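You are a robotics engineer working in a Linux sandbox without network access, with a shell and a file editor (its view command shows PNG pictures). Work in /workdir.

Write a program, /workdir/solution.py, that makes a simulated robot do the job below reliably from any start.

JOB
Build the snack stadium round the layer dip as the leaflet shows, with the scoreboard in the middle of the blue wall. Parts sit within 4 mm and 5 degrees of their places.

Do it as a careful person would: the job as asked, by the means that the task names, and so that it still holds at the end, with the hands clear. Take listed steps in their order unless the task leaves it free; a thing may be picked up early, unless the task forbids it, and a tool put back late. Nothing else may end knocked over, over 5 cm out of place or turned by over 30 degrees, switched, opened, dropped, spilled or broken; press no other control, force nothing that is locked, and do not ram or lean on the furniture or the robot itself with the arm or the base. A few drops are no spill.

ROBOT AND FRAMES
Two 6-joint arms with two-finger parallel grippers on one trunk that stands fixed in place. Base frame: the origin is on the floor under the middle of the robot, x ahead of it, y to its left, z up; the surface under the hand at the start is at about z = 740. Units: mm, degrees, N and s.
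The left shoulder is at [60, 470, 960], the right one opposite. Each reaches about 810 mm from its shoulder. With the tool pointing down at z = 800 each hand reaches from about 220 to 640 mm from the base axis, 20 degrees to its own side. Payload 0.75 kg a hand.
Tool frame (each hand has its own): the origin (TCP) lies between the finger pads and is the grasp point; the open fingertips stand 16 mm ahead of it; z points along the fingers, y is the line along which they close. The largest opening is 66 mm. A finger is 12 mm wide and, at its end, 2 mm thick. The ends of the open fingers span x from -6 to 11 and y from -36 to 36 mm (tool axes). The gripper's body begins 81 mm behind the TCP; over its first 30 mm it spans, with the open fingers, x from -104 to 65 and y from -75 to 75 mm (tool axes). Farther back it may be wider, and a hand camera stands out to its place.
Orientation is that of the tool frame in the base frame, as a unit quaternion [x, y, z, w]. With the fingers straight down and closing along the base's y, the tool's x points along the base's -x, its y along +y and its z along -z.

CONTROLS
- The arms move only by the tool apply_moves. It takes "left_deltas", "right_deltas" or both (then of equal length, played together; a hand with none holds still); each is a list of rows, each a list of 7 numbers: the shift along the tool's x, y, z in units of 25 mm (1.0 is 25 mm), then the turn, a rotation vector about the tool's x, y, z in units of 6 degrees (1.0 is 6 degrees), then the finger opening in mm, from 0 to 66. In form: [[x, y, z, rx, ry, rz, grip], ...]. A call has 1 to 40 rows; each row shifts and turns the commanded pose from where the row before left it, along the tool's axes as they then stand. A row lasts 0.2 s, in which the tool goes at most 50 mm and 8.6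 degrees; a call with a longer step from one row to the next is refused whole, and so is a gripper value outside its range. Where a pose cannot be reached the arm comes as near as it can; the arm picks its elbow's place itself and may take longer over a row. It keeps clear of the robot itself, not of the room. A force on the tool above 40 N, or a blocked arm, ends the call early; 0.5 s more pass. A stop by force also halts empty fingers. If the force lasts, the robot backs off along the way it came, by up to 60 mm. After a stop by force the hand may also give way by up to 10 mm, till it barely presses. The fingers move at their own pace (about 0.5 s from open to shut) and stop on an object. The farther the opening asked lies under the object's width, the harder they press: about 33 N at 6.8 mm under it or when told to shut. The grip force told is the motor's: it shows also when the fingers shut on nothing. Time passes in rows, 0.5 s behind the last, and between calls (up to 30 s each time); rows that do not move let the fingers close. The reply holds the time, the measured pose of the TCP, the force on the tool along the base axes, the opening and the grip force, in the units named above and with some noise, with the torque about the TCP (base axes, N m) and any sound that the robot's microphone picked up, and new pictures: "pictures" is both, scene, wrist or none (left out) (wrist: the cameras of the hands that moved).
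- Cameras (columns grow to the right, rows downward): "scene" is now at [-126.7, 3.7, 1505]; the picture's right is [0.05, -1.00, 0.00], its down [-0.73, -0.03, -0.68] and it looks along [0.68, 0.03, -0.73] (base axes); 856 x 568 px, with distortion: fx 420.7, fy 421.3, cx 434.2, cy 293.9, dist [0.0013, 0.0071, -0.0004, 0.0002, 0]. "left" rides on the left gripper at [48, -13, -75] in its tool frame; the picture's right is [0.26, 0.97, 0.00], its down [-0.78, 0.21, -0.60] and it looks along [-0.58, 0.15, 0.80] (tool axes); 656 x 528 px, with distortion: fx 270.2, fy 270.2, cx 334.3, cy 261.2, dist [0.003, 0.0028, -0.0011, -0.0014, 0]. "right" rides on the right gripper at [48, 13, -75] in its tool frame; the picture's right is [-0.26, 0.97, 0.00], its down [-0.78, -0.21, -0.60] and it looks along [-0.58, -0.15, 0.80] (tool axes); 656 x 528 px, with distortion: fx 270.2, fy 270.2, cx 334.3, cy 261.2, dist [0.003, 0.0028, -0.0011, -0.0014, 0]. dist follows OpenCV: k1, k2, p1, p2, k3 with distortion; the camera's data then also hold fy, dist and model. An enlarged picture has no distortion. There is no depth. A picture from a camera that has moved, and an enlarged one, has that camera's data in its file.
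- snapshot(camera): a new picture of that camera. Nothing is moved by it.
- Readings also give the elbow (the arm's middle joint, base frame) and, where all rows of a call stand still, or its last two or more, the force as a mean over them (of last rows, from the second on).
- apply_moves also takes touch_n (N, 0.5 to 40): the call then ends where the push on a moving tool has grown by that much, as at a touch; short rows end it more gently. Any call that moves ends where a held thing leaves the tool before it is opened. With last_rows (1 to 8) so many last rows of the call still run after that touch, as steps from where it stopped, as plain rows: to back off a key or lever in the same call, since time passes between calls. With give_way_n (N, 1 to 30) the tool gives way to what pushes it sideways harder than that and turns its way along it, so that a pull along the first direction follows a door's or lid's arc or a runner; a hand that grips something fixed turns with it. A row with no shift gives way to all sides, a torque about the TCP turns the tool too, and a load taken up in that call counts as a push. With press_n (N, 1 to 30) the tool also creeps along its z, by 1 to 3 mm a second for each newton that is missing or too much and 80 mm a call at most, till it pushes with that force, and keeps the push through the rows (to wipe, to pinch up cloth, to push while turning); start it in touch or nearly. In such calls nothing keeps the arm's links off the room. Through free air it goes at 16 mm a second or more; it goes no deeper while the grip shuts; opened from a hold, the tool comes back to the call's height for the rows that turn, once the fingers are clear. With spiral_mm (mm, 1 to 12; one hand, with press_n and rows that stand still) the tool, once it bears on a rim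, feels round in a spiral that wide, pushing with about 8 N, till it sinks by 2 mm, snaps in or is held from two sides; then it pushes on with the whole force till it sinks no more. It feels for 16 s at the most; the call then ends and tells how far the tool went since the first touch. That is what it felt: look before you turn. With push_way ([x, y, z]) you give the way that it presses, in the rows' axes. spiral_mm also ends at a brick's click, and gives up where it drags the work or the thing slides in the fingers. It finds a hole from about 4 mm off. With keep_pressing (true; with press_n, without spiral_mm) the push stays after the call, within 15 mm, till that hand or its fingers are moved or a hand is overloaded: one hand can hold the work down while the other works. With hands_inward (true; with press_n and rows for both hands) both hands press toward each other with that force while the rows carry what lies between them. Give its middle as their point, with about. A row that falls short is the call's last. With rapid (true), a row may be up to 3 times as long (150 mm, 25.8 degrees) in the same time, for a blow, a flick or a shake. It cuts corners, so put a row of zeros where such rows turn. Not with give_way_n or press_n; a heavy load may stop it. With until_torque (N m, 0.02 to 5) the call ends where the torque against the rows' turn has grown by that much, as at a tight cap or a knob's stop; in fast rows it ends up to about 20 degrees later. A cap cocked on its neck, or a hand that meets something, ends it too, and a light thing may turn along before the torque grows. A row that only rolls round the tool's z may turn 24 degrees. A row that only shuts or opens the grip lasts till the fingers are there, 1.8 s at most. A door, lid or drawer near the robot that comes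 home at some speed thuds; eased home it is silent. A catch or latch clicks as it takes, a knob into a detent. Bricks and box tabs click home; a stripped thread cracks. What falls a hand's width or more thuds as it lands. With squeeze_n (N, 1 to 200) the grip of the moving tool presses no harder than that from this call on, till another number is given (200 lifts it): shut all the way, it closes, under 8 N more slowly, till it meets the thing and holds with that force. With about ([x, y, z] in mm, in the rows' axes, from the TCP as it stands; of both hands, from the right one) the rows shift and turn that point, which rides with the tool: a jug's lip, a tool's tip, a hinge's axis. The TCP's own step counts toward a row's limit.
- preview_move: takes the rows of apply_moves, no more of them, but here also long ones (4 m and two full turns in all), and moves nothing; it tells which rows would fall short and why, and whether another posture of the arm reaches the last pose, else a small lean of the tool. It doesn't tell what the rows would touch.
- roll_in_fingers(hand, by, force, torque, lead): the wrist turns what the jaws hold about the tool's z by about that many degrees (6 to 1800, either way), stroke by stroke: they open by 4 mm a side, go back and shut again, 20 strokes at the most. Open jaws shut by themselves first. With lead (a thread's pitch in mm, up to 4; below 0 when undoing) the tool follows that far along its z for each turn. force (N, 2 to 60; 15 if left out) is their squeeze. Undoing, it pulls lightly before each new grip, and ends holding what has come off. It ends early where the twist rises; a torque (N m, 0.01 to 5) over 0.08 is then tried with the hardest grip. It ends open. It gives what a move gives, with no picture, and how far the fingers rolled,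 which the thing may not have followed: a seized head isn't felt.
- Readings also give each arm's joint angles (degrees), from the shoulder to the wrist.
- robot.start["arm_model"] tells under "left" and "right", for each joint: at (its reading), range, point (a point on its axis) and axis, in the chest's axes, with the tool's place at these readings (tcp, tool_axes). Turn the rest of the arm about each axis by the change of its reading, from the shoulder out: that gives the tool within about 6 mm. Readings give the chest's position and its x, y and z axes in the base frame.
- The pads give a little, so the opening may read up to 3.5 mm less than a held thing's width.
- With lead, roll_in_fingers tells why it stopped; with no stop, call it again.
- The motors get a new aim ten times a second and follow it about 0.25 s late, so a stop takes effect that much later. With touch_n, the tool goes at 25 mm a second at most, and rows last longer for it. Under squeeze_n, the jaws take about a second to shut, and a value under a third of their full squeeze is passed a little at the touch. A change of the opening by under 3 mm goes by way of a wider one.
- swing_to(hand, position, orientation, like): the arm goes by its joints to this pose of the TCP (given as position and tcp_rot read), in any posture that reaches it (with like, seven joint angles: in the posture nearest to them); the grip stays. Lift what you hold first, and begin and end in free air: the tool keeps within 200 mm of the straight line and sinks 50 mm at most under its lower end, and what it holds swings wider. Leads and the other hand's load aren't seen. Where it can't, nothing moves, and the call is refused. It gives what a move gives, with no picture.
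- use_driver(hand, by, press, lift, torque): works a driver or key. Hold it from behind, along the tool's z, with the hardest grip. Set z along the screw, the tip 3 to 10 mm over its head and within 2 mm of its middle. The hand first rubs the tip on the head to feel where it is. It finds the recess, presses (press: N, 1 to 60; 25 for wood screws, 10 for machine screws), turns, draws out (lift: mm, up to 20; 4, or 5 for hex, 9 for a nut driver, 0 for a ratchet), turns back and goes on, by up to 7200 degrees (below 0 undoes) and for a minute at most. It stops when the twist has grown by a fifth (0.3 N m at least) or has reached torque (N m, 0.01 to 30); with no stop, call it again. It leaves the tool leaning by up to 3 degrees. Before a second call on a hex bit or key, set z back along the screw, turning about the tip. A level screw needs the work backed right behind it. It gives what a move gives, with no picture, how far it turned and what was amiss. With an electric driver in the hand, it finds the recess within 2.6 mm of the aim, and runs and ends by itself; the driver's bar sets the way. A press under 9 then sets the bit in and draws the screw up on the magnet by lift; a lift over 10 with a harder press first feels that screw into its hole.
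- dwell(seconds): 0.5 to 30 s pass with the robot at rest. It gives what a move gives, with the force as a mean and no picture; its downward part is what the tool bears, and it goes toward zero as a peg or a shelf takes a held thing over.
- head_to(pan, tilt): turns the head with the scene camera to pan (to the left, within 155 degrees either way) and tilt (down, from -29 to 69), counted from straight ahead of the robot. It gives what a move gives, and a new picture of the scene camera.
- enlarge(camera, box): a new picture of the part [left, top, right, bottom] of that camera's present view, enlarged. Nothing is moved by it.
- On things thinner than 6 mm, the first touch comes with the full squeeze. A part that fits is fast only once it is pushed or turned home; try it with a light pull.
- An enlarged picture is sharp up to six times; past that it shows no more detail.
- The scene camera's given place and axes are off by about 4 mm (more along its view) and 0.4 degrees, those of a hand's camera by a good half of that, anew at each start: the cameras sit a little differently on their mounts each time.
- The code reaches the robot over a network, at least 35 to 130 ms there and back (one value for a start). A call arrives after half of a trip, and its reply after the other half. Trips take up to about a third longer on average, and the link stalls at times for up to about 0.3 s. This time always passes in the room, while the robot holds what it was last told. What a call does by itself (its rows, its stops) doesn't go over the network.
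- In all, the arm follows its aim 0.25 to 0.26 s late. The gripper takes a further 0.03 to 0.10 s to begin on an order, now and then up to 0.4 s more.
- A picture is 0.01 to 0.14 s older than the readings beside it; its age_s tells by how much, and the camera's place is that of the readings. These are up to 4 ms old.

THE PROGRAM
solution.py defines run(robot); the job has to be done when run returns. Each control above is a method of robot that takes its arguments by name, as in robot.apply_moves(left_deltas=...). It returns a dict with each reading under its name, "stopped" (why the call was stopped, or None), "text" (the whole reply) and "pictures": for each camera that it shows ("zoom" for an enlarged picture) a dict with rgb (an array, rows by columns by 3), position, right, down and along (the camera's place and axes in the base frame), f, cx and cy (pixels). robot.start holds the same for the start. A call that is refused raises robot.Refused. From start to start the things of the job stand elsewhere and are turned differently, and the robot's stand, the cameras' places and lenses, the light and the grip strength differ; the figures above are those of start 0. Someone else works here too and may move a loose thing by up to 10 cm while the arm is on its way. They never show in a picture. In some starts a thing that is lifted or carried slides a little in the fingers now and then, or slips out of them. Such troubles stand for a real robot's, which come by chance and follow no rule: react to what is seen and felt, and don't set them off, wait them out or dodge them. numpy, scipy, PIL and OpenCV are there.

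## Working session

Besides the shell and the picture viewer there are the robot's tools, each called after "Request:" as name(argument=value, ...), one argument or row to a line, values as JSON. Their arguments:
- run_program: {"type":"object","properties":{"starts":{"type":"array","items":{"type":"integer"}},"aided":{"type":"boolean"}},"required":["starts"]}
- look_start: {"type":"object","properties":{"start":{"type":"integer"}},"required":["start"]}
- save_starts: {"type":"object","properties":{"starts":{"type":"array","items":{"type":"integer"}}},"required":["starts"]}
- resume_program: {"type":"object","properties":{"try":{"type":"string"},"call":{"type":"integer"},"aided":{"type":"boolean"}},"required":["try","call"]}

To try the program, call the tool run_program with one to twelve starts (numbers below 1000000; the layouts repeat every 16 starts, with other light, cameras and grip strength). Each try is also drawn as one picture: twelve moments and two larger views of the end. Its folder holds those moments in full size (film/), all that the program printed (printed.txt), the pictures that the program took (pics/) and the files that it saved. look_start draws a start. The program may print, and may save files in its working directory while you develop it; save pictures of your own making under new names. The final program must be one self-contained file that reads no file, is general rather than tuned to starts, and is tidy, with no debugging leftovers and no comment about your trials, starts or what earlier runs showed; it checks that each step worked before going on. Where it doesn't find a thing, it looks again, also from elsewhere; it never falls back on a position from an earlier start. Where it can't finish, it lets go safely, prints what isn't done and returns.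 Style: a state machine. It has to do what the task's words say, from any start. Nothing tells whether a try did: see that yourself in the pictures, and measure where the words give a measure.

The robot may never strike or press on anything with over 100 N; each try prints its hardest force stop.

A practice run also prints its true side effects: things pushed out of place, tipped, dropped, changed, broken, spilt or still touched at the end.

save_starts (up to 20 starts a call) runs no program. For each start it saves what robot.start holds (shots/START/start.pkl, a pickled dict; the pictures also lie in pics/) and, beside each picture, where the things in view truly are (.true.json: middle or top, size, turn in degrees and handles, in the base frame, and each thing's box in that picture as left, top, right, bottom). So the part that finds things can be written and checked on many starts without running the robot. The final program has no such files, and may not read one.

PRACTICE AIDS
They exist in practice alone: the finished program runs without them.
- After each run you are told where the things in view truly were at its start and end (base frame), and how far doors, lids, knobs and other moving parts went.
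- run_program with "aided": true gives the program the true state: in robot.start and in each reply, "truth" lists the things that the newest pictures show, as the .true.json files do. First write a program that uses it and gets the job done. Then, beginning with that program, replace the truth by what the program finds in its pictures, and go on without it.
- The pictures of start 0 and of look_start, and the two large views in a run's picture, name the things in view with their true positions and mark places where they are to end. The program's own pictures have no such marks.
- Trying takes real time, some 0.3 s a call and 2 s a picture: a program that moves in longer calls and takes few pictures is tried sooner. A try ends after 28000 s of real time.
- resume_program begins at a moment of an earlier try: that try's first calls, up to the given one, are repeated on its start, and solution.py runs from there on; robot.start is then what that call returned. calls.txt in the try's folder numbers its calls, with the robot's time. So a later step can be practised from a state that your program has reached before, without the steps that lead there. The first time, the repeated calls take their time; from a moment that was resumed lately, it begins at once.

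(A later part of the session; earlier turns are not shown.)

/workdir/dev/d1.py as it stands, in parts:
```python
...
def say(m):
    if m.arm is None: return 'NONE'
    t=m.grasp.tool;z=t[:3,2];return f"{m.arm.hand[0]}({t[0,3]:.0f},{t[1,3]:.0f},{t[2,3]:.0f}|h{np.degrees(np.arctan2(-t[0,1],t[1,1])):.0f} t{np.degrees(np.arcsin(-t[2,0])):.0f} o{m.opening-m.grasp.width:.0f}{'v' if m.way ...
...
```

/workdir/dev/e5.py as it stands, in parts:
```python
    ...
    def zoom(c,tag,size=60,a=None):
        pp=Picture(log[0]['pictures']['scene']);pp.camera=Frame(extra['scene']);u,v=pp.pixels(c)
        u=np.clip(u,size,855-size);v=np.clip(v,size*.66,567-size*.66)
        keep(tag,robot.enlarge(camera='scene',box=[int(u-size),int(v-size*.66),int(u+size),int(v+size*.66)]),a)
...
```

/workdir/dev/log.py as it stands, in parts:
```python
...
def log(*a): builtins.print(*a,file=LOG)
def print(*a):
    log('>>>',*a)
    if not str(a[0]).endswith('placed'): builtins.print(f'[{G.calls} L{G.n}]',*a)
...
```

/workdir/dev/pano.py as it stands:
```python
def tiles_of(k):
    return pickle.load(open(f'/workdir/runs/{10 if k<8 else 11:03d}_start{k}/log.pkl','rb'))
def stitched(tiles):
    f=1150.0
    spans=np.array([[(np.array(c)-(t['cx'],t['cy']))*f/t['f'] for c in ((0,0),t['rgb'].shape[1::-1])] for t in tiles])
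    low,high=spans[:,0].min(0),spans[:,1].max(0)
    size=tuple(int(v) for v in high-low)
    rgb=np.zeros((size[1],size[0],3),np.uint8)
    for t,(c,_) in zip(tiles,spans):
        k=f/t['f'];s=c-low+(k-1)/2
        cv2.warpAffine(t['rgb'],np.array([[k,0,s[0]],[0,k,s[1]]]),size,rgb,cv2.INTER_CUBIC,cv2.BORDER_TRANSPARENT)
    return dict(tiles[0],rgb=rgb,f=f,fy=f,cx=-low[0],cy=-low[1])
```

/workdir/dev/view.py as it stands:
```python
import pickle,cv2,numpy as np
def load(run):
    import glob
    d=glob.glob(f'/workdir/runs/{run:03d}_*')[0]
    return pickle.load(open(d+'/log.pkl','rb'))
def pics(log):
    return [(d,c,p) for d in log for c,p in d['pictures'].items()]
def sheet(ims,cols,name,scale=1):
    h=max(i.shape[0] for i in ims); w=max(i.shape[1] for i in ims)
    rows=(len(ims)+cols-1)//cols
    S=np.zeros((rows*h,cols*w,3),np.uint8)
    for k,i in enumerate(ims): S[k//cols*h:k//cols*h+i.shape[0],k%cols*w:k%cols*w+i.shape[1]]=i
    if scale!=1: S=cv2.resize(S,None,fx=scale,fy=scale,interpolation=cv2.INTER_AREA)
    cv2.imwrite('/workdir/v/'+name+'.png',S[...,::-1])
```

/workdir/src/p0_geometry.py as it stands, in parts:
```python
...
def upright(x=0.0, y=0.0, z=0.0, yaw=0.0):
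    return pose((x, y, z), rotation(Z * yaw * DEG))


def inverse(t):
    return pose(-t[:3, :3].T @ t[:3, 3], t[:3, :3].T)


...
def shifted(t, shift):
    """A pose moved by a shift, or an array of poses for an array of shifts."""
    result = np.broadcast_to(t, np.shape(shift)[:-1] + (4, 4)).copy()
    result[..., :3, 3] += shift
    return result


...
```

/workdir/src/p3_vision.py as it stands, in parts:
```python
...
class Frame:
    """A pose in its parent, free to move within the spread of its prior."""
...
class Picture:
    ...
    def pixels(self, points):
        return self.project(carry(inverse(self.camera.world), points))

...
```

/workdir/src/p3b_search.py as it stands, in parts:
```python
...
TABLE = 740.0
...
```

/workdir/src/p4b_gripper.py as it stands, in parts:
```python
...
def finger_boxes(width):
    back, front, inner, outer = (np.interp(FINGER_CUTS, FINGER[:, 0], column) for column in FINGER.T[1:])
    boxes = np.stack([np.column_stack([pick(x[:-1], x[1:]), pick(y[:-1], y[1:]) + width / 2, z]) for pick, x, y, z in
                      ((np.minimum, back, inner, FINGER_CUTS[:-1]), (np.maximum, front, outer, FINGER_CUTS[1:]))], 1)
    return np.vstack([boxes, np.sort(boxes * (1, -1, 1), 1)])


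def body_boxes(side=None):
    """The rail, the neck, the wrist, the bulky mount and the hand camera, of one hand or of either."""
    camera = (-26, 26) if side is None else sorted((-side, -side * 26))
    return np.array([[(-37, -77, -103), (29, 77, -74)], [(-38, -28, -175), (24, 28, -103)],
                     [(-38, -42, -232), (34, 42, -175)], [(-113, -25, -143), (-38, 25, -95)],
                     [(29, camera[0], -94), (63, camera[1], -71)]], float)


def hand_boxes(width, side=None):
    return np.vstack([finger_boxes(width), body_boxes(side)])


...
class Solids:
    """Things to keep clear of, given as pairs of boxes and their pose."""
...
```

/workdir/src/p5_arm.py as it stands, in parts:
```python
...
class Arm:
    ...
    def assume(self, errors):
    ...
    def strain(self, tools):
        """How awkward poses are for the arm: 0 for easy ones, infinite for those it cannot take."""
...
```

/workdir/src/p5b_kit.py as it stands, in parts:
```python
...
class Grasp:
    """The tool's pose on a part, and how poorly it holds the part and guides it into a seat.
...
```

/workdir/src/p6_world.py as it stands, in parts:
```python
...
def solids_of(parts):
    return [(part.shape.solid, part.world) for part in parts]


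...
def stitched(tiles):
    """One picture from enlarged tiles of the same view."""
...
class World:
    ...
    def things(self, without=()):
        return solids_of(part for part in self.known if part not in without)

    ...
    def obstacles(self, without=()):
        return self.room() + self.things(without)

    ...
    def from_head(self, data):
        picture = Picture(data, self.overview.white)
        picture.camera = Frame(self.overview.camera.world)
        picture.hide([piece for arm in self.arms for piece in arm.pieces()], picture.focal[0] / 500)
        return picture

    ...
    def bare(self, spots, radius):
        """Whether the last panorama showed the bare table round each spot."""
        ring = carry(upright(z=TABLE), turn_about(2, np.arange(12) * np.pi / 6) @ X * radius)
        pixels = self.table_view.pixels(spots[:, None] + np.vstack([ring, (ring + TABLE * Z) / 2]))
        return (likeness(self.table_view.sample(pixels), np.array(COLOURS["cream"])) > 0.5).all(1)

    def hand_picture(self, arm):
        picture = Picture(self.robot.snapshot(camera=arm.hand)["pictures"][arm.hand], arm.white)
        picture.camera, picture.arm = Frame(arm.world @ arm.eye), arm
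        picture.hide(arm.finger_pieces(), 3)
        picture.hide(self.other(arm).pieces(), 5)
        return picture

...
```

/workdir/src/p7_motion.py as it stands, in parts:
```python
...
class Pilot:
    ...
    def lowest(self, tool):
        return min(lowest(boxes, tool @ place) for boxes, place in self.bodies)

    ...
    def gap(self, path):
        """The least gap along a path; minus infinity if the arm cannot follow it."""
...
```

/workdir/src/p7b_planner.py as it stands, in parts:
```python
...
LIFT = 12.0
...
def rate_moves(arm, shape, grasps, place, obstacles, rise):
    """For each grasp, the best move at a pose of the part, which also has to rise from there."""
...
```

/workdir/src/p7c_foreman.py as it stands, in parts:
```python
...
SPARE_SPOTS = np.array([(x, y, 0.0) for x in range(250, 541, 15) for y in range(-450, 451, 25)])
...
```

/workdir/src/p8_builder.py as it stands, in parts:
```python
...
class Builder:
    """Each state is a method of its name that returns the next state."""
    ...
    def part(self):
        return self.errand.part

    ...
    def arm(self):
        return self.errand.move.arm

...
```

```bash
cd /workdir; cat dev/log.py dev/stop1.py dev/fake.py dev/d1.py dev/mk.sh dev/ed.py; python3 lay.py | head -60
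```

```text
# ---- development only ----
import pickle,traceback,time,builtins,os
np.set_printoptions(precision=1,suppress=True,linewidth=220)
D6=np.array([1,1,1,57.3,57.3,57.3])
LOG=open('log.txt','w',buffering=1)
def log(*a): builtins.print(*a,file=LOG)
def print(*a):
    log('>>>',*a)
    if not str(a[0]).endswith('placed'): builtins.print(f'[{G.calls} L{G.n}]',*a)
class G: calls=0;n=0;B=None;looks=[];sends=[];picno={};t0=time.time();state=None;stop=None
class Counting:
    def __init__(s,r): s._r=r;s.start=r.start;s.Refused=r.Refused
    def __getattr__(s,n):
        f=getattr(s._r,n)
        def g(**k):
            G.calls+=1;r=f(**k);G.last=r if "time" in r else G.last
            for p in r.get('pictures',{}).values(): G.picno[id(p['rgb'])]=G.calls
            return r
        return g
def say(m):
    if m.arm is None: return 'NONE'
    t=m.grasp.tool;return f"{m.arm.hand[0]}({t[0,3]:.0f},{t[1,3]:.0f},{t[2,3]:.0f}|h{np.degrees(np.arctan2(-t[0,1],t[1,1])):.0f} t{np.degrees(np.arcsin(-t[2,0])):.0f} o{m.opening-m.grasp.width:.0f}{'v' if m.way[2]>.999 else 'z'}){m.cost:.1f}"+(' pinch' if m.grasp.squared else '')
def drawn(pic,sights):
    im=pic.rgb.copy()
    for s in sights:
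        if s.picture is pic and s.count:
            for p,w in zip(s.pixels,getattr(s,'support',np.zeros(s.count))): cv2.circle(im,(int(p[0]*16),int(p[1]*16)),14,(0,255,0) if w>0.5 else (255,0,255),-1,cv2.LINE_AA,4)
    return im
def state_of(B):
    W=B.world;T=W.parts+W.arms;ix=lambda t:None if t is None else T.index(t)
    return dict(parts=[(p.place,ix(p.on),p.rise,p.shifts) for p in W.parts],seats=[ix(s.part) for s in W.seats],
        arms=[{k:copy.deepcopy(getattr(a,k)) for k in('q','aim','errors','stand','grip','load','width','learned','white','synced')} for a in W.arms],
        head=W.overview and (W.overview.camera.world,W.overview.white),prepared=B.foreman.prepared,calls=G.calls)
def restore(B,S):
    W=B.world;T=W.parts+W.arms
    for p,(pl,on,rise,sh) in zip(W.parts,S['parts']): p.place,p.on,p.rise,p.shifts=pl,None if on is None else T[on],rise,sh
    for s,i in zip(W.seats,S['seats']): s.part=None if i is None else T[i]
    for a,d in zip(W.arms,S['arms']):
        a.assume(d['errors'])
        for k,v in d.items(): setattr(a,k,v)
    B.foreman.prepared=S['prepared']
_pinit=Picture.__init__
def pinit(s,data,white=None): _pinit(s,data,white);s.no=G.picno.get(id(data['rgb']));s.data={k:v for k,v in data.items() if k!='rgb'}
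Picture.__init__=pinit
_look=World.look
def look(s,*a,**k): G.seen=_look(s,*a,**k);G.tries=getattr(G,'tries',0)+1;return G.seen
World.look=look
_confirm=World.confirm
def confirm(s,pictures,doubts,*a,**k):
    G.n+=1;G.tries=0;T=s.parts+s.arms;before={t:(t.world if t in s.arms else t.place) for t in doubts};t0=time.time()
    G.looks.append(dict(n=G.n,state=G.state,S=state_of(G.B),doubts=[(T.index(t),d) for t,d in doubts.items()],pics=[(p.no,p.arm and p.arm.hand,p.data) for p in pictures]))
    try: return _confirm(s,pictures,doubts,*a,**k)
    finally:
        im=np.hstack([cv2.resize(drawn(p,s.sights),None,fx=528/p.rgb.shape[0],fy=528/p.rgb.shape[0],interpolation=cv2.INTER_AREA)[:528] for p in pictures])
        cv2.imwrite(f'L{G.n:03d}.jpg',im[...,::-1],[1,88])
        out=[]
        for t in doubts:
            if t in s.arms: out.append(f'{t.hand[0]}{twist_between(before[t],t.world)[:3]}w{t.width}'+''.join(f'c{twist_between(t.linkage.forward(t.q)@t.mount,p.told)[:3]}' for p in pictures if p.arm is t))
            else:
                sg=[g for g in s.sights if g.shape is t.shape and np.abs(g.frame.prior-before[t]).max()<1e-6]
                out.append(f"{t.name[:9]} {'/'.join(f'{g.agreement:.2f}x{g.count}' for g in sg)} {twist_between(before[t],t.place)*D6}")
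        e=G.B.errand;mf=''
        if e and e.turn is not None and G.state in('CARRY','ALIGN','PUSH','RELEASE'): mf=f'ERR{twist_between(np.eye(4),inverse(G.B.goal)@e.part.world)*D6}'
        log(f'    L{G.n} x{G.tries} {time.time()-t0:.1f}s',' | '.join(out),mf)
World.confirm=confirm
_send=Arm.send
def send(s,aims):
    q0=s.q.copy()
    try: _send(s,aims)
    finally: G.sends.append((G.calls,G.state,s.hand,np.array(aims),q0,s.q.copy(),s.load,s.reply['time'],s.reply[s.hand+'_wrist_force'],s.learned.copy()))
Arm.send=send
_follow=Arm.follow
def follow(s,path,learn=True):
    _follow(s,path,learn)
    log(f'      {s.hand[0]} n{len(path)} miss',twist_between(s.pose_at(path[-1]),s.world)*D6,'F',s.reply[s.hand+'_wrist_force'],*([np.array(G.B.misfit(G.B.goal))] if G.state in('ALIGN','PUSH') else []))
Arm.follow=follow
_cal=Arm.calibrate
def cal(s,views): r=_cal(s,views);log('cal',s.hand,r);return r
Arm.calibrate=cal
def save():
    pickle.dump(dict(looks=G.looks,sends=G.sends,start=G.B.robot.start,states=G.states),open('log.pkl','wb'))
G.states={}
def traced(name):
    old=getattr(Builder,name)
    def new(s):
        G.state=name.upper();t=time.process_time()
        if name=='choose': G.states[G.calls]=state_of(s);save()
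        log(f'  {G.state} call {G.calls} t{G.last["time"] if G.calls else 0:.0f} real {time.time()-G.t0:.0f}')
        if G.stop and G.stop(s,name): return State.DONE
        r=old(s);e=s.errand
        if name=='choose' and r is State.APPROACH: log(f'ERRAND {e.part.name}{e.part.world[:2,3].round()}->{e.seat.name if e.seat else "drag" if e.end is not None else "aside"} cpu{time.process_time()-t:.0f}',say(e.move))
        if name=='route': log('   route',say(e.move),e.move.place[:3,3])
        if name in('survey','search'): log('   lost',[p.name for p in s.world.lost])
        return r
    setattr(Builder,name,new)
for st in State:
    if st is not State.DONE: traced(st.name.lower())
def begin(robot):
    G.B=Builder(Counting(robot));return State.SURVEY
def run(robot):
    try:
        st=begin(robot);G.B.run(st)
    except Exception: builtins.print(traceback.format_exc()[-300:]);log(traceback.format_exc())
    save();builtins.print('seats',sum(s.part is not None for s in G.B.world.seats),'calls',G.calls,'real',round(time.time()-G.t0))
G.stop=lambda B,name:name=='choose' and (B.setbacks>=2 or time.time()-G.t0>700)
import lib
from d1 import *
import traceback
class Fake:
    class Refused(Exception): pass
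    def __init__(s,k):
        s.d=tiles_of(k);s.start=s.d['start'];s.K={h:Linkage(s.start,h) for h in('left','right')};s.q={h:s.K[h].read(s.start,h) for h in s.K};s.w={h:66. for h in s.K};s.t=0;s.i=0;s.calls=0;s.pics=0;s.worst={}
    def reply(s,pics={}):
        r=dict(s.start,stopped=None,time=s.t,pictures=pics);s.calls+=1
        for h,k in s.K.items():
            T=k.forward(s.q[h]);r[h+'_position']=T[:3,3].tolist();r[h+'_tcp_rot']=Rotation.from_matrix(T[:3,:3]).as_quat().tolist()
            r[h+'_joint angles']=np.insert(s.q[h]*k.sign/DEG,2,0).tolist();r[h+'_gripper_width']=s.w[h]
        return r
    def head_to(s,**k): return s.reply(s.d['head']['pictures'])
    def enlarge(s,**k): s.i+=1;s.pics+=1;return s.reply({'zoom':s.d['tiles'][(s.i-1)%6]})
    def swing_to(s,hand,position,orientation,like): s.q[hand]=s.K[hand].angles(like);s.t+=2;return s.reply()
    def apply_moves(s,pictures='none',left_deltas=None,right_deltas=None,**o):
        W=s.B.world
        for a,rows in zip(W.arms,(left_deltas,right_deltas)):
            if rows is None: continue
            h=a.hand;assert 1<=len(rows)<=40;T=s.K[h].forward(s.q[h]);qs=[]
            for r in rows:
                assert np.linalg.norm(r[:3])*25<=50 and np.linalg.norm(r[3:6])*6<=8.6
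                T=T@pose(np.array(r[:3])*25,rotation(np.array(r[3:6])*6*DEG));qs.append(s.K[h].solve(T))
            g=rows[-1][6]
            if g>0: s.w[h]=g
            elif s.w[h]!=getattr(s,'shut'+h,None) or W.cargo(a) is None and s.B.state.name=='GRASP':
                gr=s.B.errand.move.grasp;s.w[h]=(gr.squared or gr).width-.8;setattr(s,'shut'+h,s.w[h])
            s.q[h]=qs[-1];s.t+=.6+.2*len(rows);assert np.isfinite(qs).all()
            lim=s.K[h].limits;qs=np.array(qs)
            if (qs<lim[:,0]).any() or (qs>lim[:,1]).any(): print('   !! LIMIT',h,s.B.state.name,qs.min(0)/DEG,qs.max(0)/DEG)
            tools=np.array([s.K[h].forward(q) for q in qs]);c=W.cargo(a);e=s.B.errand
            for o in W.known+[W.other(a)]:
                if o is c or (e and o is e.part and g==0): continue
                S=Solids(o.solids() if o in W.arms else [(o.shape.solid,o.world)])
                gap=S.gap(hand_boxes(s.w[h],a.side),tools).min()
                cg=S.gap(c.shape.solid,tools@c.place).min() if c and s.B.state.name not in('PUSH','LIFT','TAKE_OVER') else 9
                if min(gap,cg)<1: print(f'   !! near {s.B.state.name} {h} {getattr(o,"name","arm")} hand {gap:.1f} cargo {cg:.1f}')
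            if c and c.kind.level:
                ln=max(lean_of(t@c.place) for t in tools)
                if ln>3: print('   !! lean',ln)
        return s.reply()
Arm.band=lambda s,q:np.zeros((2,6))
def _look(s,pictures,doubts,anchors=(),rounds=3): return {p:Seen(1,100) for p in doubts if p not in s.arms}
World.look=_look
def _hp(s,a): s.robot.pics+=1
World.hand_picture=World.scene_picture=_hp
World.locate_camera=lambda s,a:[0]
Arm.calibrate=lambda s,v:None
def _find_base(s,f):
    for q,pl in zip(s.parts,pickle.load(open(f'/workdir/dev/places{s.robot.k}.pkl','rb'))): q.place=pl
World.find_base=_find_base;World.level_head=World.find_lost=lambda s,f:None
class Finder:
    def __init__(s,p): s.picture=p
lib.Finder=Finder
def traced(name):
    old=getattr(Builder,name)
    def new(s):
        s.state=State[name.upper()];t=time.time();r=old(s);t=time.time()-t;e=s.errand
        if name=='choose' and r is State.APPROACH: print(f'\n  {s.robot.t:4.0f} {e.part.name}{e.part.world[:2,3].round()}->{e.seat.name if e.seat else "drag%s"%(twist_between(e.part.world,e.end)*[1,1,1,57,57,57])[[0,1,5]].round() if e.end is not None else "aside"} [{t:.0f}s]',say(e.move),'pinch' if e.move.grasp.squared else '',end=' ')
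        if name=='route': print(f'[{t:.0f}s]',say(e.move),(e.move.place[:2,3].round(),round(yaw_of(e.move.place))) if not e.seat.depth else '',end=' ')
        if name=='inspect' or (name=='choose' and UPTO and e.seat and UPTO in e.seat.name): return State.DONE
        return r
    setattr(Builder,name,new)
for st in State:
    if st is not State.DONE: traced(st.name.lower())
_p=print
def print(*a,**k):
    if not str(a[0]).endswith('placed'): _p(*a,**k,flush=True)
import os,builtins
UPTO=os.environ.get('UPTO')
Builder.release.__globals__['print']=print
for c in Builder.release.__closure__:
    if callable(c.cell_contents): c.cell_contents.__globals__['print']=print
if __name__=='__main__':
  for k in map(int,sys.argv[1:]):
    R=Fake(k);R.k=k;R.B=B=Builder(R);t=time.time();print('start',k,end='')
    try: B.run()
    except Exception: traceback.print_exc()
    print(f'\n== {k} sim {R.t:.0f} calls {R.calls} pics {R.pics} cpu {time.time()-t:.0f}')
from c2 import *
def loaded(k):
    d=tiles_of(k);W=World(Still(d))
    for q,pl in zip(W.parts,pickle.load(open(f'/workdir/dev/places{k}.pkl','rb'))): q.place=pl
    return W
def say(m):
    if m.arm is None: return 'NONE'
    t=m.grasp.tool;z=t[:3,2];return f"{m.arm.hand[0]}({t[0,3]:.0f},{t[1,3]:.0f},{t[2,3]:.0f}|h{np.degrees(np.arctan2(-t[0,1],t[1,1])):.0f} t{np.degrees(np.arcsin(-t[2,0])):.0f} o{m.opening-m.grasp.width:.0f}{'v' if m.way[2]>.999 else 'z'}){m.cost:.1f}"
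if __name__=='__main__':
  for k in map(int,sys.argv[1:]):
    W=loaded(k);print('start',k,W.base.world[:2,3])
    for seat in W.seats:
        t=time.time();P=Planner(W,seat);free=[p for p in W.known if p.kind is seat.kind and p.on is None]
        for passes in (1,2):
            opts=[(P.take(p,passes),p) for p in free];m,p=min(opts,key=lambda o:o[0].cost)
            if m.arm: break
        out=[say(m)]
        while m.arm:
            n=P.onward(m.arm,m.grasp,P.rate_puts(m.arm,[m.grasp])[0],passes);out.append(say(n))
            if n.arm is m.arm: break
            m=n;passes-=1
        print(f'  {seat.name:24s}{time.time()-t:.1f}s',*out)
        p.place=seat.goal(W.base);p.move_to(W.base);seat.part=p
#!/bin/bash
cd /workdir; cat src/p*.py "$@" > solution.py
def sub(f,a,b):
    import glob
    f=glob.glob(f'/workdir/src/{f}*.py')[0] if '/' not in f else f
    s=open(f).read();assert s.count(a)==1,(f,s.count(a),a);open(f,'w').write(s.replace(a,b))
0 [-0.1, -0.1, 960.0] [2.7, 47.2] [-126.7    3.7 1505. ] 420.7 270.2 [60.0, 470.0, 0.0] [60.0, -470.0, 0.0]
    black tray(613,-458,-72) blue tray(537,-375,-90) blue wall(443,373,10) post(298,-31,171) post(316,243,163) post(697,204,99) post(767,245,46) goal post(320,177,-88) dish(341,-340,-92) pennant(487,162,-87) red tray(465,-425,-87) red wall(437,408,10) stadium base(480,-55,-90)z750.0 white tray(621,-324,-99) white wall(449,337,10) white wall(455,302,10)
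1 [0.1, 0.0, 960.0] [14.3, 47.4] [-129.4   19.8 1504.7] 428.5 270.2 [60.0, 470.0, 0.0] [60.0, -470.0, 0.0]
    black tray(610,-356,-95) blue tray(530,-279,-88) blue wall(452,500,-10) post(444,347,-82) post(640,429,-179) post(661,142,45) post(733,180,33) goal post(378,279,-90) dish(337,-281,-84) pennant(544,257,-90) red tray(446,-263,-89) red wall(458,535,-10) stadium base(480,45,-90)z750.0 white tray(613,-233,-93) white wall(439,429,-10) white wall(445,464,-10)
2 [0.0, 0.0, 960.0] [-7.3, 42.4] [-123.5  -10.8 1511.9] 366.1 270.2 [60.0, 470.0, 0.0] [60.0, -470.0, 0.0]
    black tray(628,-453,-87) blue tray(552,-374,-92) blue wall(488,408,-12) post(297,171,-7) post(325,284,52) post(609,262,-139) post(658,158,89) goal post(365,198,-91) dish(344,-410,90) pennant(530,172,-91) red tray(463,-395,-95) red wall(495,443,-12) stadium base(484,-67,-88)z750.0 white tray(619,-333,-92) white wall(473,338,-12) white wall(481,373,-12)
3 [-0.1, -0.0, 960.0] [-0.7, 44.7] [-1.2450e+02 -1.0000e+00  1.5087e+03] 442.0 270.2 [60.0, 470.0, 0.0] [60.0, -470.0, 0.0]
    black tray(603,-406,-91) blue tray(535,-371,-89) blue wall(497,432,-3) post(292,87,-38) post(315,246,-7) post(341,517,139) post(695,210,-41) goal post(396,226,-88) dish(341,-371,-82) pennant(563,210,-88) red tray(458,-330,-97) red wall(499,468,-3) stadium base(480,-22,-91)z750.0 white tray(616,-275,-90) white wall(493,360,-3) white wall(495,396,-3)
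4 [0.1, 0.1, 960.0] [-6.8, 53.0] [-132.6   -8.8 1497.2] 428.0 270.2 [60.0, 470.0, 0.0] [60.0, -470.0, 0.0]
    black tray(617,-574,-89) blue tray(531,-540,99) blue wall(479,273,5) post(289,11,-33) post(336,180,-64) post(540,428,122) post(715,139,-52) goal post(320,88,-91) dish(352,-537,-104) pennant(485,63,-91) red tray(458,-475,-90) red wall(475,309,5) stadium base(480,-160,-89)z750.0 white tray(611,-417,-92) white wall(482,237,5) white wall(485,201,5)
5 [0.0, 0.1, 960.0] [3.5, 54.4] [-133.6    4.5 1495.4] 420.9 270.2 [60.0, 470.0, 0.0] [60.0, -470.0, 0.0]
    black tray(616,-455,-100) blue tray(525,-398,-89) blue wall(438,356,-8) post(301,36,-65) post(397,460,-115) post(561,503,-91) post(622,190,39) goal post(320,177,-86) dish(357,-399,-75) pennant(487,165,-86) red tray(458,-375,-90) red wall(443,391,-8) stadium base(480,-55,-90)z750.0 white tray(604,-325,-87) white wall(428,284,-8) white wall(433,320,-8)
6 [0.0, -0.1, 959.9] [1.7, 41.8] [-122.4    2.5 1512.8] 353.6 270.2 [60.0, 470.0, 0.0] [60.0, -470.0, 0.0]
    black tray(612,-374,-87) blue tray(532,-323,-91) blue wall(515,472,-10) post(310,347,79) post(352,408,27) post(384,599,-148) post(674,131,6) goal post(386,291,-92) dish(348,-341,84) pennant(551,262,-92) red tray(464,-325,-91) red wall(522,508,-10) stadium base(445,32,-88)z750.0 white tray(616,-225,-90) white wall(502,402,-10) white wall(509,437,-10)
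7 [0.0, -0.1, 960.0] [5.0, 59.4] [-139.3    5.9 1489.2] 391.1 270.2 [60.0, 470.0, 0.0] [60.0, -470.0, 0.0]
    black tray(570,-415,-90) blue tray(495,-314,-88) blue wall(436,410,1) post(286,269,-94) post(415,535,174) post(563,291,-97) post(728,247,-171) goal post(386,210,-82) dish(320,-306,-89) pennant(554,211,-82) red tray(423,-359,-90) red wall(436,446,1) stadium base(430,-5,-90)z750.0 white tray(569,-284,-96) white wall(437,374,1) white wall(438,338,1)
8 [-0.0, -0.0, 960.0] [-3.7, 43.4] [-123.7   -5.3 1510.5] 418.7 270.2 [60.0, 470.0, 0.0] [60.0, -470.0, 0.0]
    black tray(615,-475,-83) blue tray(539,-386,-88) blue wall(464,360,4) post(290,2,7) post(466,496,-132) post(528,491,-1) post(657,138,-16) goal post(357,227,-98) dish(346,-386,-84) pennant(519,182,-98) red tray(460,-367,-98) red wall(461,396,4) stadium base(480,-55,-90)z750.0 white tray(616,-328,-91) white wall(466,324,4) white wall(468,288,4)
9 [0.1, -0.0, 959.9] [7.6, 56.7] [-136.6    9.3 1492.5] 377.6 270.2 [60.0, 470.0, 0.0] [60.0, -470.0, 0.0]
    black tray(618,-451,-88) blue tray(532,-390,-88) blue wall(499,366,-3) post(296,-32,88) post(310,58,99) post(327,270,-80) post(527,498,-15) goal post(324,188,-91) dish(357,-345,-89) pennant(490,161,-91) red tray(461,-431,-91) red wall(501,402,-3) stadium base(499,-63,-92)z750.0 white tray(603,-333,-90) white wall(496,294,-3) white wall(497,330,-3)
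10 [0.0, -0.1, 960.0] [1.9, 56.4] [-135.8    2.3 1492.8] 416.7 270.2 [60.0, 470.0, 0.0] [60.0, -470.0, 0.0]
    black tray(620,-454,-92) blue tray(517,-410,-88) blue wall(559,361,-10) post(310,80,-157) post(319,254,128) post(375,243,62) post(681,-41,59) goal post(375,186,-92) dish(342,-410,87) pennant(540,159,-92) red tray(443,-398,-87) red wall(566,397,-10) stadium base(490,-69,-90)z750.0 white tray(603,-324,-94) white wall(546,291,-10) white wall(553,326,-10)
11 [0.0, 0.0, 960.2] [6.1, 58.1] [-138.     7.4 1490.8] 387.2 270.2 [60.0, 470.0, 0.0] [60.0, -470.0, 0.0]
    black tray(624,-463,-90) blue tray(537,-375,-90) blue wall(499,376,-8) post(340,289,102) post(419,478,137) post(620,250,-3) post(683,58,-76) goal post(370,179,-90) dish(326,-375,-90) pennant(536,157,-90) red tray(446,-355,-109) red wall(505,412,-8) stadium base(480,-55,-90)z750.0 white tray(620,-330,-87) white wall(489,305,-8) white wall(494,341,-8)
12 [0.0, -0.1, 959.9] [1.2, 49.9] [-129.1    1.6 1501.3] 424.3 270.2 [60.0, 470.0, 0.0] [60.0, -470.0, 0.0]
    black tray(627,-473,-85) blue tray(537,-375,-90) blue wall(450,387,0) post(288,145,155) post(411,254,-127) post(416,530,99) post(627,234,9) goal post(391,181,-90) dish(350,-372,-95) pennant(557,158,-90) red tray(466,-395,-85) red wall(450,423,0) stadium base(493,-59,-89)z750.0 white tray(614,-331,-103) white wall(450,315,0) white wall(450,351,0)
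13 [0.1, -0.1, 960.0] [-3.4, 55.6] [-134.9   -4.3 1493.9] 361.6 270.2 [60.0, 470.0, 0.0] [60.0, -470.0, 0.0]
    black tray(613,-457,-89) blue tray(539,-390,-88) blue wall(485,328,-17) post(313,121,-32) post(314,-74,-159) post(598,500,55) post(702,243,90) goal post(370,179,-90) dish(365,-345,-92) pennant(536,156,-90) red tray(390,-499,3) red wall(495,362,-17) stadium base(503,-67,-90)z750.0 white tray(605,-329,-89) white wall(464,259,-17) white wall(474,293,-17)
14 [0.1, -0.1, 960.0] [6.6, 46.4] [-126.5    9.2 1506.2] 401.5 270.2 [60.0, 470.0, 0.0] [60.0, -470.0, 0.0]
    black tray(567,-422,-91) blue tray(487,-325,-90) blue wall(488,401,-13) post(299,305,80) post(302,450,-61) post(337,543,57) post(607,98,131) goal post(293,237,-87) dish(312,-339,-83) pennant(460,222,-87) red tray(422,-344,-89) red wall(496,436,-13) stadium base(426,-12,-91)z750.0 white tray(556,-282,-96) white wall(471,331,-13) white wall(480,366,-13)
15 [0.0, 0.0, 960.0] [0.0, 48.0] [-127.4    0.  1503.9] 425.7 270.2 [60.0, 470.0, 0.0] [60.0, -470.0, 0.0]
    black tray(668,-385,-104) blue tray(587,-325,-90) blue wall(556,436,-4) post(351,164,100) post(358,272,61) post(441,536,-134) post(717,132,84) goal post(437,240,-92) dish(408,-326,81) pennant(602,211,-92) red tray(521,-333,-91) red wall(558,472,-4) stadium base(530,-5,-90)z750.0 white tray(669,-258,-78) white wall(551,365,-4) white wall(554,400,-4)
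{'stadium base': {(370.0, 284.0, 21.0)}, 'layer dip dish': {(150.0, 90.0, 60.0)}, 'red snack tray': {(190.0, 46.0, 42.0)}, 'blue snack tray': {(190.0, 46.0, 42.0)}, 'white snack tray': {(100.0, 46.0, 42.0)}, 'black snack tray': {(100.0, 46.0, 42.0)}, 'red stadium wall': {(310.0, 6.0, 65.0)}, 'blue stadium wall': {(310.0, 6.0, 65.0)}, 'white stadium wall': {(224.0, 6.0, 65.0)}, 'corner post': {(26.0, 26.0, 84.0)}, 'goal post': {(12.0, 62.0, 125.0)}, 'orange pennant': {(48.0, 5.0, 95.0)}}
```

```bash
cd /workdir/runs/013_start7; python3 -c "
import cv2,numpy as np
ims=[cv2.imread(f'L{n:03d}.jpg') for n in (2,3,6)]
im=np.vstack(ims);print(im.shape);cv2.imwrite('/workdir/v/a.png',im)"
```

```text
(1584, 1450, 3)
```

View /workdir/v/a.png

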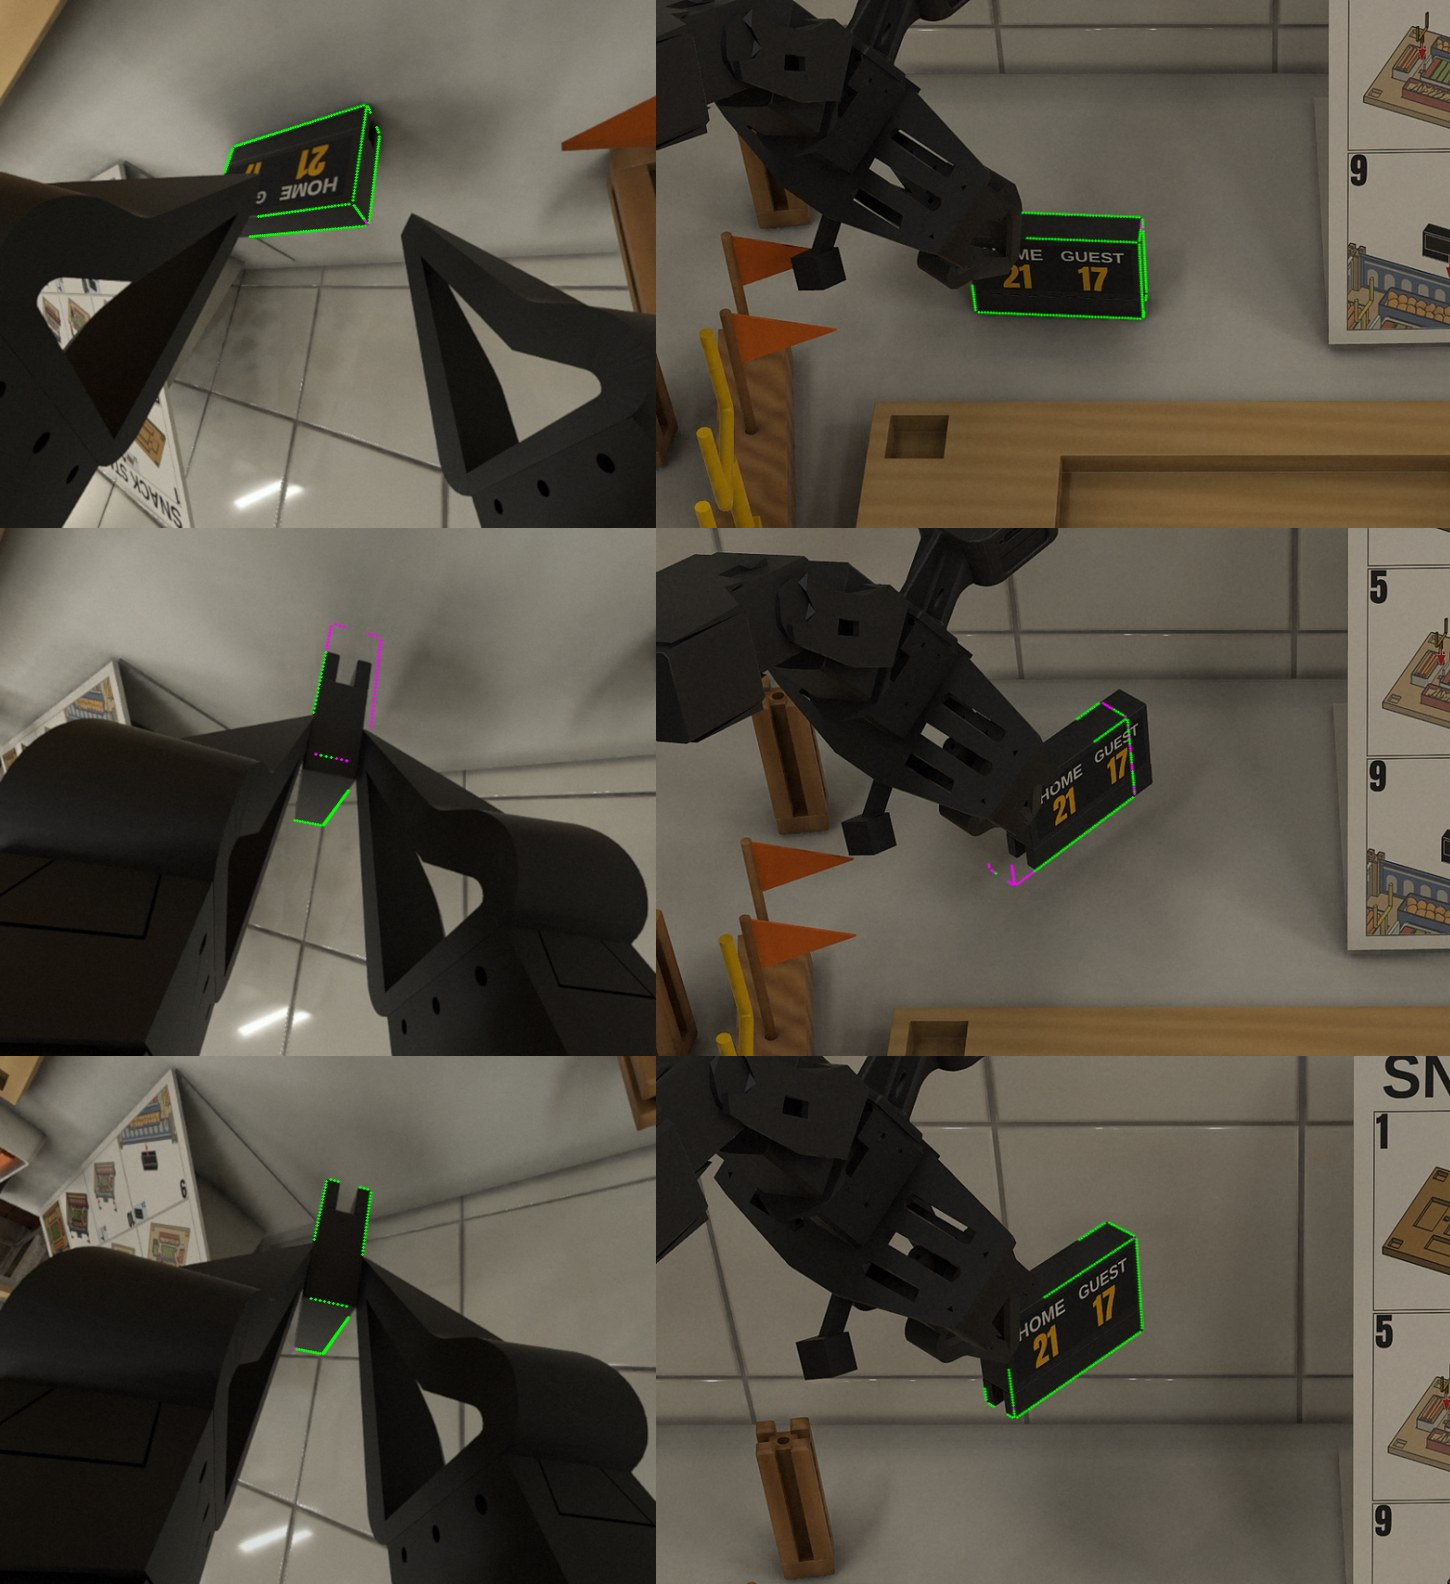

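```bash
cd /workdir; ls runs/013_start7/pics | head -20 | tr '\n' ' '; cat dev/c2.py; sed -n 1,30p dev/lib.py
```

```text
000_left.json 000_left.png 000_right.json 000_right.png 000_scene.json 000_scene.png 004_scene.json 004_scene.png 005_zoom.json 005_zoom.png 006_zoom.json 006_zoom.png 007_zoom.json 007_zoom.png 008_zoom.json 008_zoom.png 009_zoom.json 009_zoom.png 010_zoom.json 010_zoom.png from lib import *
exec(open('pano.py').read().split('def stitched')[0])
class Still:
    def __init__(s,d): s.d=d;s.start=d['start'];s.i=0
    def head_to(s,**k): return s.d['head']
    def enlarge(s,**k): s.i+=1;return dict(s.d['head'],pictures={'zoom':s.d['tiles'][(s.i-1)%6]})
def surveyed(k):
    d=tiles_of(k);W=World(Still(d));W.aim_head();p=W.from_head(stitched(d['tiles']));F=Finder(p)
    W.find_base(F);W.level_head(p);W.find_lost(F);return W,p
if __name__=='__main__':
  for k in map(int,sys.argv[1:]):
    t=time.time();W,p=surveyed(k)
    T=json.load(open(glob.glob(f'/workdir/shots/{k}/pics/*scene*.true.json')[0]));T=T['things'] if isinstance(T,dict) else T
    b=[t for t in T if t['name']=='stadium base'][0];fix=upright(*b['centre'][:2],740,b['yaw'])@inverse(W.base.world);out=[]
    for q in W.parts:
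        if q.place is None: out.append(q.name+':LOST');continue
        c=carry(fix,q.middle);m=[np.linalg.norm(c[:2]-t['centre'][:2]) for t in T if set(q.name.split())<=set(t['name'].split())]
        out.append(f"{q.name.replace(' ','')[:7]}:{q.merit:.2f}"+(f'/{min(m):.0f}' if m else ''))
    print(k,round(time.time()-t),*out)
    pickle.dump([q.place for q in W.parts],open(f'/workdir/dev/places{k}.pkl','wb'))
    S=[Sight(p,q.shape,Frame(q.world)) for q in W.known]
    fit(S,[(s.shape,s.frame) for s in S]);cv2.imwrite(f'/workdir/v/pano{k}.jpg',draw(p,S)[...,::-1])
import glob,pickle,sys,time,json
for _f in sorted(glob.glob('/workdir/src/p*.py')):
    exec(compile(open(_f).read(),_f,'exec'))
from view import load,pics,sheet
np.set_printoptions(precision=2,suppress=True,linewidth=200)
def draw(pic,sights,scale=1,crop=None):
    im=cv2.resize(pic.rgb,None,fx=scale,fy=scale,interpolation=cv2.INTER_CUBIC)
    hid=cv2.resize((pic.clear_to<1e4).astype(np.uint8),None,fx=scale,fy=scale,interpolation=cv2.INTER_NEAREST)
    cs,_=cv2.findContours((hid>0).astype(np.uint8),cv2.RETR_LIST,cv2.CHAIN_APPROX_SIMPLE); cv2.drawContours(im,cs,-1,(0,120,255),1)
    for s in sights:
        if s.picture is not pic or not s.count: continue
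        sup=getattr(s,'support',np.zeros(s.count))
        if len(sup)!=s.count: sup=np.zeros(s.count)
        for p,w in zip(s.pixels,sup):
            q=((p+0.5)*scale-0.5)*16
            cv2.circle(im,(int(q[0]),int(q[1])),18,(0,255,0) if w>0.5 else (255,0,255),-1,cv2.LINE_AA,4)
    if crop is not None: im=im[int(crop[1]*scale):int(crop[3]*scale),int(crop[0]*scale):int(crop[2]*scale)]
    return im
def faces(sights,solids=(),fixed=(),sig=1.0,verbose=True):
    """joint LSQ of face offsets and frames"""
    frames=list(dict.fromkeys(f for s in sights for f in s.frame.chain+s.picture.camera.chain if len(f.value)))
    keys={};rows=[];O=[];M=[];Js=[]
    for s in sights:
        s.lay_out([(a.boxes,f.world) for a,f in solids if f is not s.frame])
        if not s.count: continue
        o,m=s.find_edges(5,3);O.append(o);M.append(m);Js.append(s.jacobian(frames))
        sh=s.shape;R=s.frame.world[:3,:3]
        for i,g in zip(s.index,s.gradient):
            r={}
            g=g@R
```

```bash
cd /workdir/dev; cat > rp.py <<'EOF'
"""replay helpers: load a run's log"""
import os;os.environ['OMP_NUM_THREADS']='1'
from d1 import *
from PIL import Image
def rdir(n): return glob.glob(f'/workdir/runs/{n:03d}_*')[0]
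def rlog(n): return pickle.load(open(rdir(n)+'/log.pkl','rb'))
def rpic(n,no,cam):
    f=f'{rdir(n)}/pics/{no:03d}_{cam}';j=json.load(open(f+'.json'))
    return f,j
class Rob:
    def __init__(s,start): s.start=start
def restore(B,S):
    W=B.world;T=W.parts+W.arms
    for p,(pl,on,rise,sh) in zip(W.parts,S['parts']): p.place,p.on,p.rise,p.shifts=pl,None if on is None else T[on],rise,sh
    for s,i in zip(W.seats,S['seats']): s.part=None if i is None else T[i]
    for a,d in zip(W.arms,S['arms']):
        a.assume(d['errors'])
        for k,v in d.items(): setattr(a,k,v)
    B.foreman.prepared=S['prepared']
    W.overview=Picture(B.robot.start['pictures']['scene'],S['head'][1]);W.overview.camera=Frame(S['head'][0])
def replay(n,look,L=None):
    L=L or rlog(n);e=[l for l in L['looks'] if l['n']==look][0];B=Builder(Rob(L['start']));restore(B,e['S']);W=B.world;T=W.parts+W.arms
    files=sorted(glob.glob(rdir(n)+'/pics/*.json'));P=[]
    for no,hand,data in e['pics']:
        f=[f for f in files if f.endswith(f'_{hand or "zoom"}.json') and np.allclose(json.load(open(f))['position'],data['position'],atol=.06) and abs(json.load(open(f))['cx']-data['cx'])<.06]
        f=min(f,key=lambda f:abs(int(os.path.basename(f).split('_')[0])-(no or 0)))
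        d=dict(data,rgb=np.array(Image.open(f[:-4]+'png').convert('RGB')))
        if hand:
            W.robot.snapshot=lambda camera,d=d:dict(pictures={camera:d});P.append(W.hand_picture(W.arms[hand=='right']))
        else: P.append(W.from_head(d))
    return B,P,{T[i]:d for i,d in e['doubts']}
def pano(n,W):
    fs=sorted(glob.glob(rdir(n)+'/pics/*zoom.json'))[:6]
    W.table_view=W.from_head(stitched([dict(json.load(open(f)),rgb=np.array(Image.open(f[:-4]+'png').convert('RGB'))) for f in fs]))
EOF
cat > f1.py <<'EOF'
from rp import *
B,P,D=replay(13,6);W=B.world;pano(13,W);part=list(D)[0];arm=W.arms[0]
print(W.bare(SPARE_SPOTS,33).sum(),len(SPARE_SPOTS))
held=Grasp(inverse(part.place),18,2,2)
spots=SPARE_SPOTS
places = shifted(upright(z=TABLE), spots)[:, None] @ np.array([upright(yaw=yaw) for yaw in range(0, 360, 15)])
gaps = Solids(W.things([part])).gap(part.shape.solid, places).reshape(places.shape[:2])
st=arm.strain(places@held.tool);print((gaps>20).any(1).sum(),np.isfinite(st).any(1).sum(),((gaps>20)&np.isfinite(st)).any(1).sum(),(((gaps>20)&np.isfinite(st)).any(1)&W.bare(spots,33)).sum())
ok=(gaps>20)&np.isfinite(st)&W.bare(spots,33)[:,None]
for r,c in list(zip(*np.nonzero(ok)))[::7]: print(spots[r,:2],c*15,st[r,c].round(1),say(rate_moves(arm,part.shape,[held],places[r,c],W.obstacles([part]),LIFT)[0]))
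im=W.table_view.rgb.copy()
for s,b,g in zip(spots,W.bare(spots,33),(gaps>20).any(1)): cv2.circle(im,tuple(W.table_view.pixels(s+TABLE*Z).astype(int)),3,(0,255,0) if b and g else (255,0,0) if b else (0,0,255),-1)
cv2.imwrite('/workdir/v/a.jpg',cv2.resize(im,None,fx=.7,fy=.7,interpolation=cv2.INTER_AREA)[...,::-1])
EOF
python3 f1.py
```

```text
52 740
62 525 46 32
[ 250. -175.] 105 0.2 NONE
[250.   0.] 90 0.8 NONE
[250. 125.] 90 0.3 NONE
[250. 175.] 240 0.0 NONE
[250. 225.] 165 0.4 NONE
[250. 325.] 195 1.2 NONE
[250. 350.] 90 1.0 NONE
[250. 375.] 270 0.2 NONE
[250. 400.] 285 0.5 NONE
[265. 200.] 30 0.0 NONE
[265. 325.] 240 0.0 NONE
[385. 275.] 15 0.8 NONE
[400. 275.] 30 0.1 NONE
[415. 275.] 180 1.0 NONE
[430. 275.] 195 0.0 NONE
```

View /workdir/v/a.jpg

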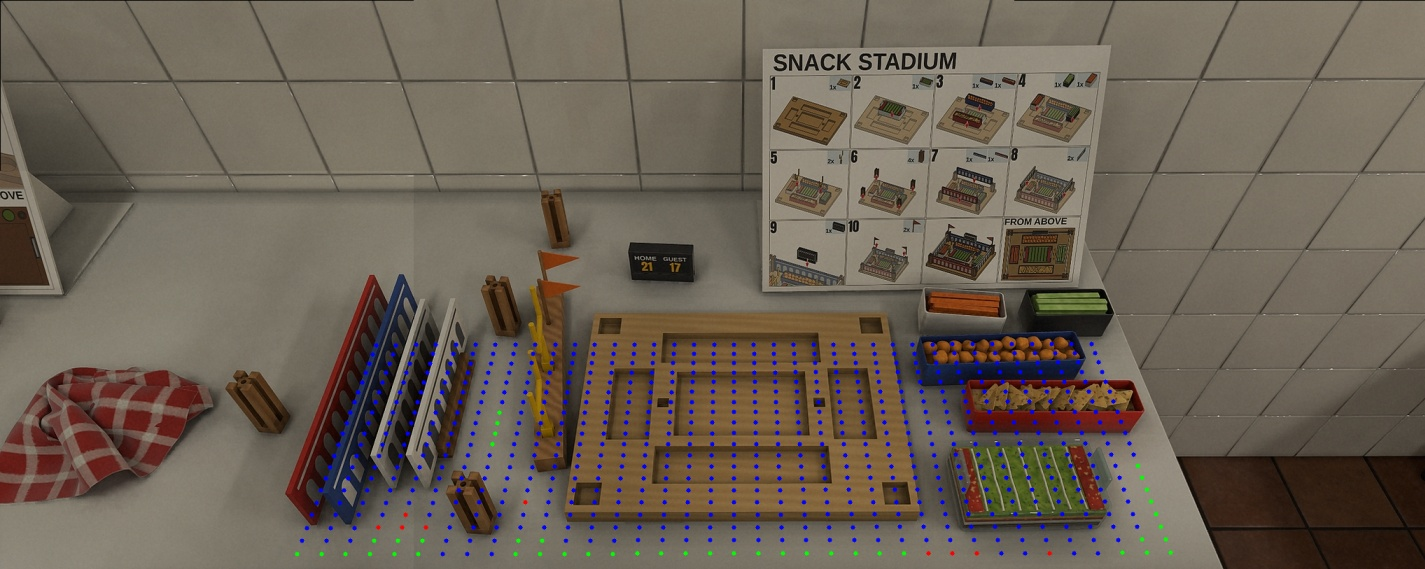

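```bash
cd /workdir/dev; cat > f1.py <<'EOF'
from rp import *
B,P,D=replay(13,6);W=B.world;pano(13,W);part=list(D)[0];arm=W.arms[0]
held=Grasp(inverse(part.place),18,2,2);print(held.tool)
pl=upright(250,175,TABLE,240);t=pl@held.tool
print(arm.strain(t),lowest(body_boxes(1),t),Solids(W.obstacles([part])).gap(hand_boxes(18,1),t))
for o in (22,26,34): print(Solids([(part.shape.solid,pl)]).gap(finger_boxes(o),t),Solids([(part.shape.solid,pl)]).gap(body_boxes(1),t))
for o in W.known:
  if o is not part: print(o.name,Solids(solids_of([o])).gap(hand_boxes(18,1),t),end=' ')
EOF
python3 f1.py
```

```text
[[ 0.84 -0.03 -0.54 42.15]
 [-0.02 -1.    0.02 -0.85]
 [-0.54 -0.01 -0.84 47.78]
 [ 0.    0.    0.    1.  ]]
0.0 813.046738727953 [-40.69]
[1.29] [25.]
[3.29] [25.]
[7.29] [25.]
base [25.] leaflet [25.] holder [25.] dip dish [25.] red tray [25.] blue tray [25.] black tray [25.] white tray [25.] corner post [25.] corner post [25.] corner post [25.] corner post [25.] goal post [25.] goal post [25.] pennant [25.] pennant [25.] white wall [25.] white wall [25.] blue wall [25.] red wall [25.] 
```

View /workdir/runs/013_start7/pics/004_scene.png

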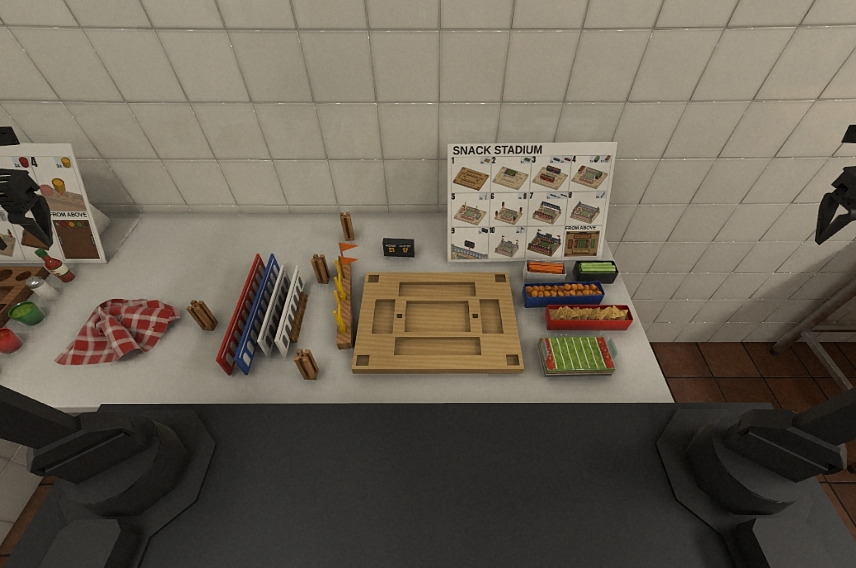

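```bash
cd /workdir; ls runs/013_start7 runs/013_start7/film | tr '\n' ' '
```

```text
runs/013_start7: L001.jpg L002.jpg L003.jpg L004.jpg L005.jpg L006.jpg L007.jpg L008.jpg L009.jpg L010.jpg calls.txt film film.png log.pkl log.txt pics printed.txt solution.py  runs/013_start7/film: 00_0s.png 01_9s.png 02_44s.png 03_62s.png 04_70s.png 05_83s.png 06_88s.png 07_105s.png 08_118s.png 09_134s.png 10_143s.png 11_157s.png 
```

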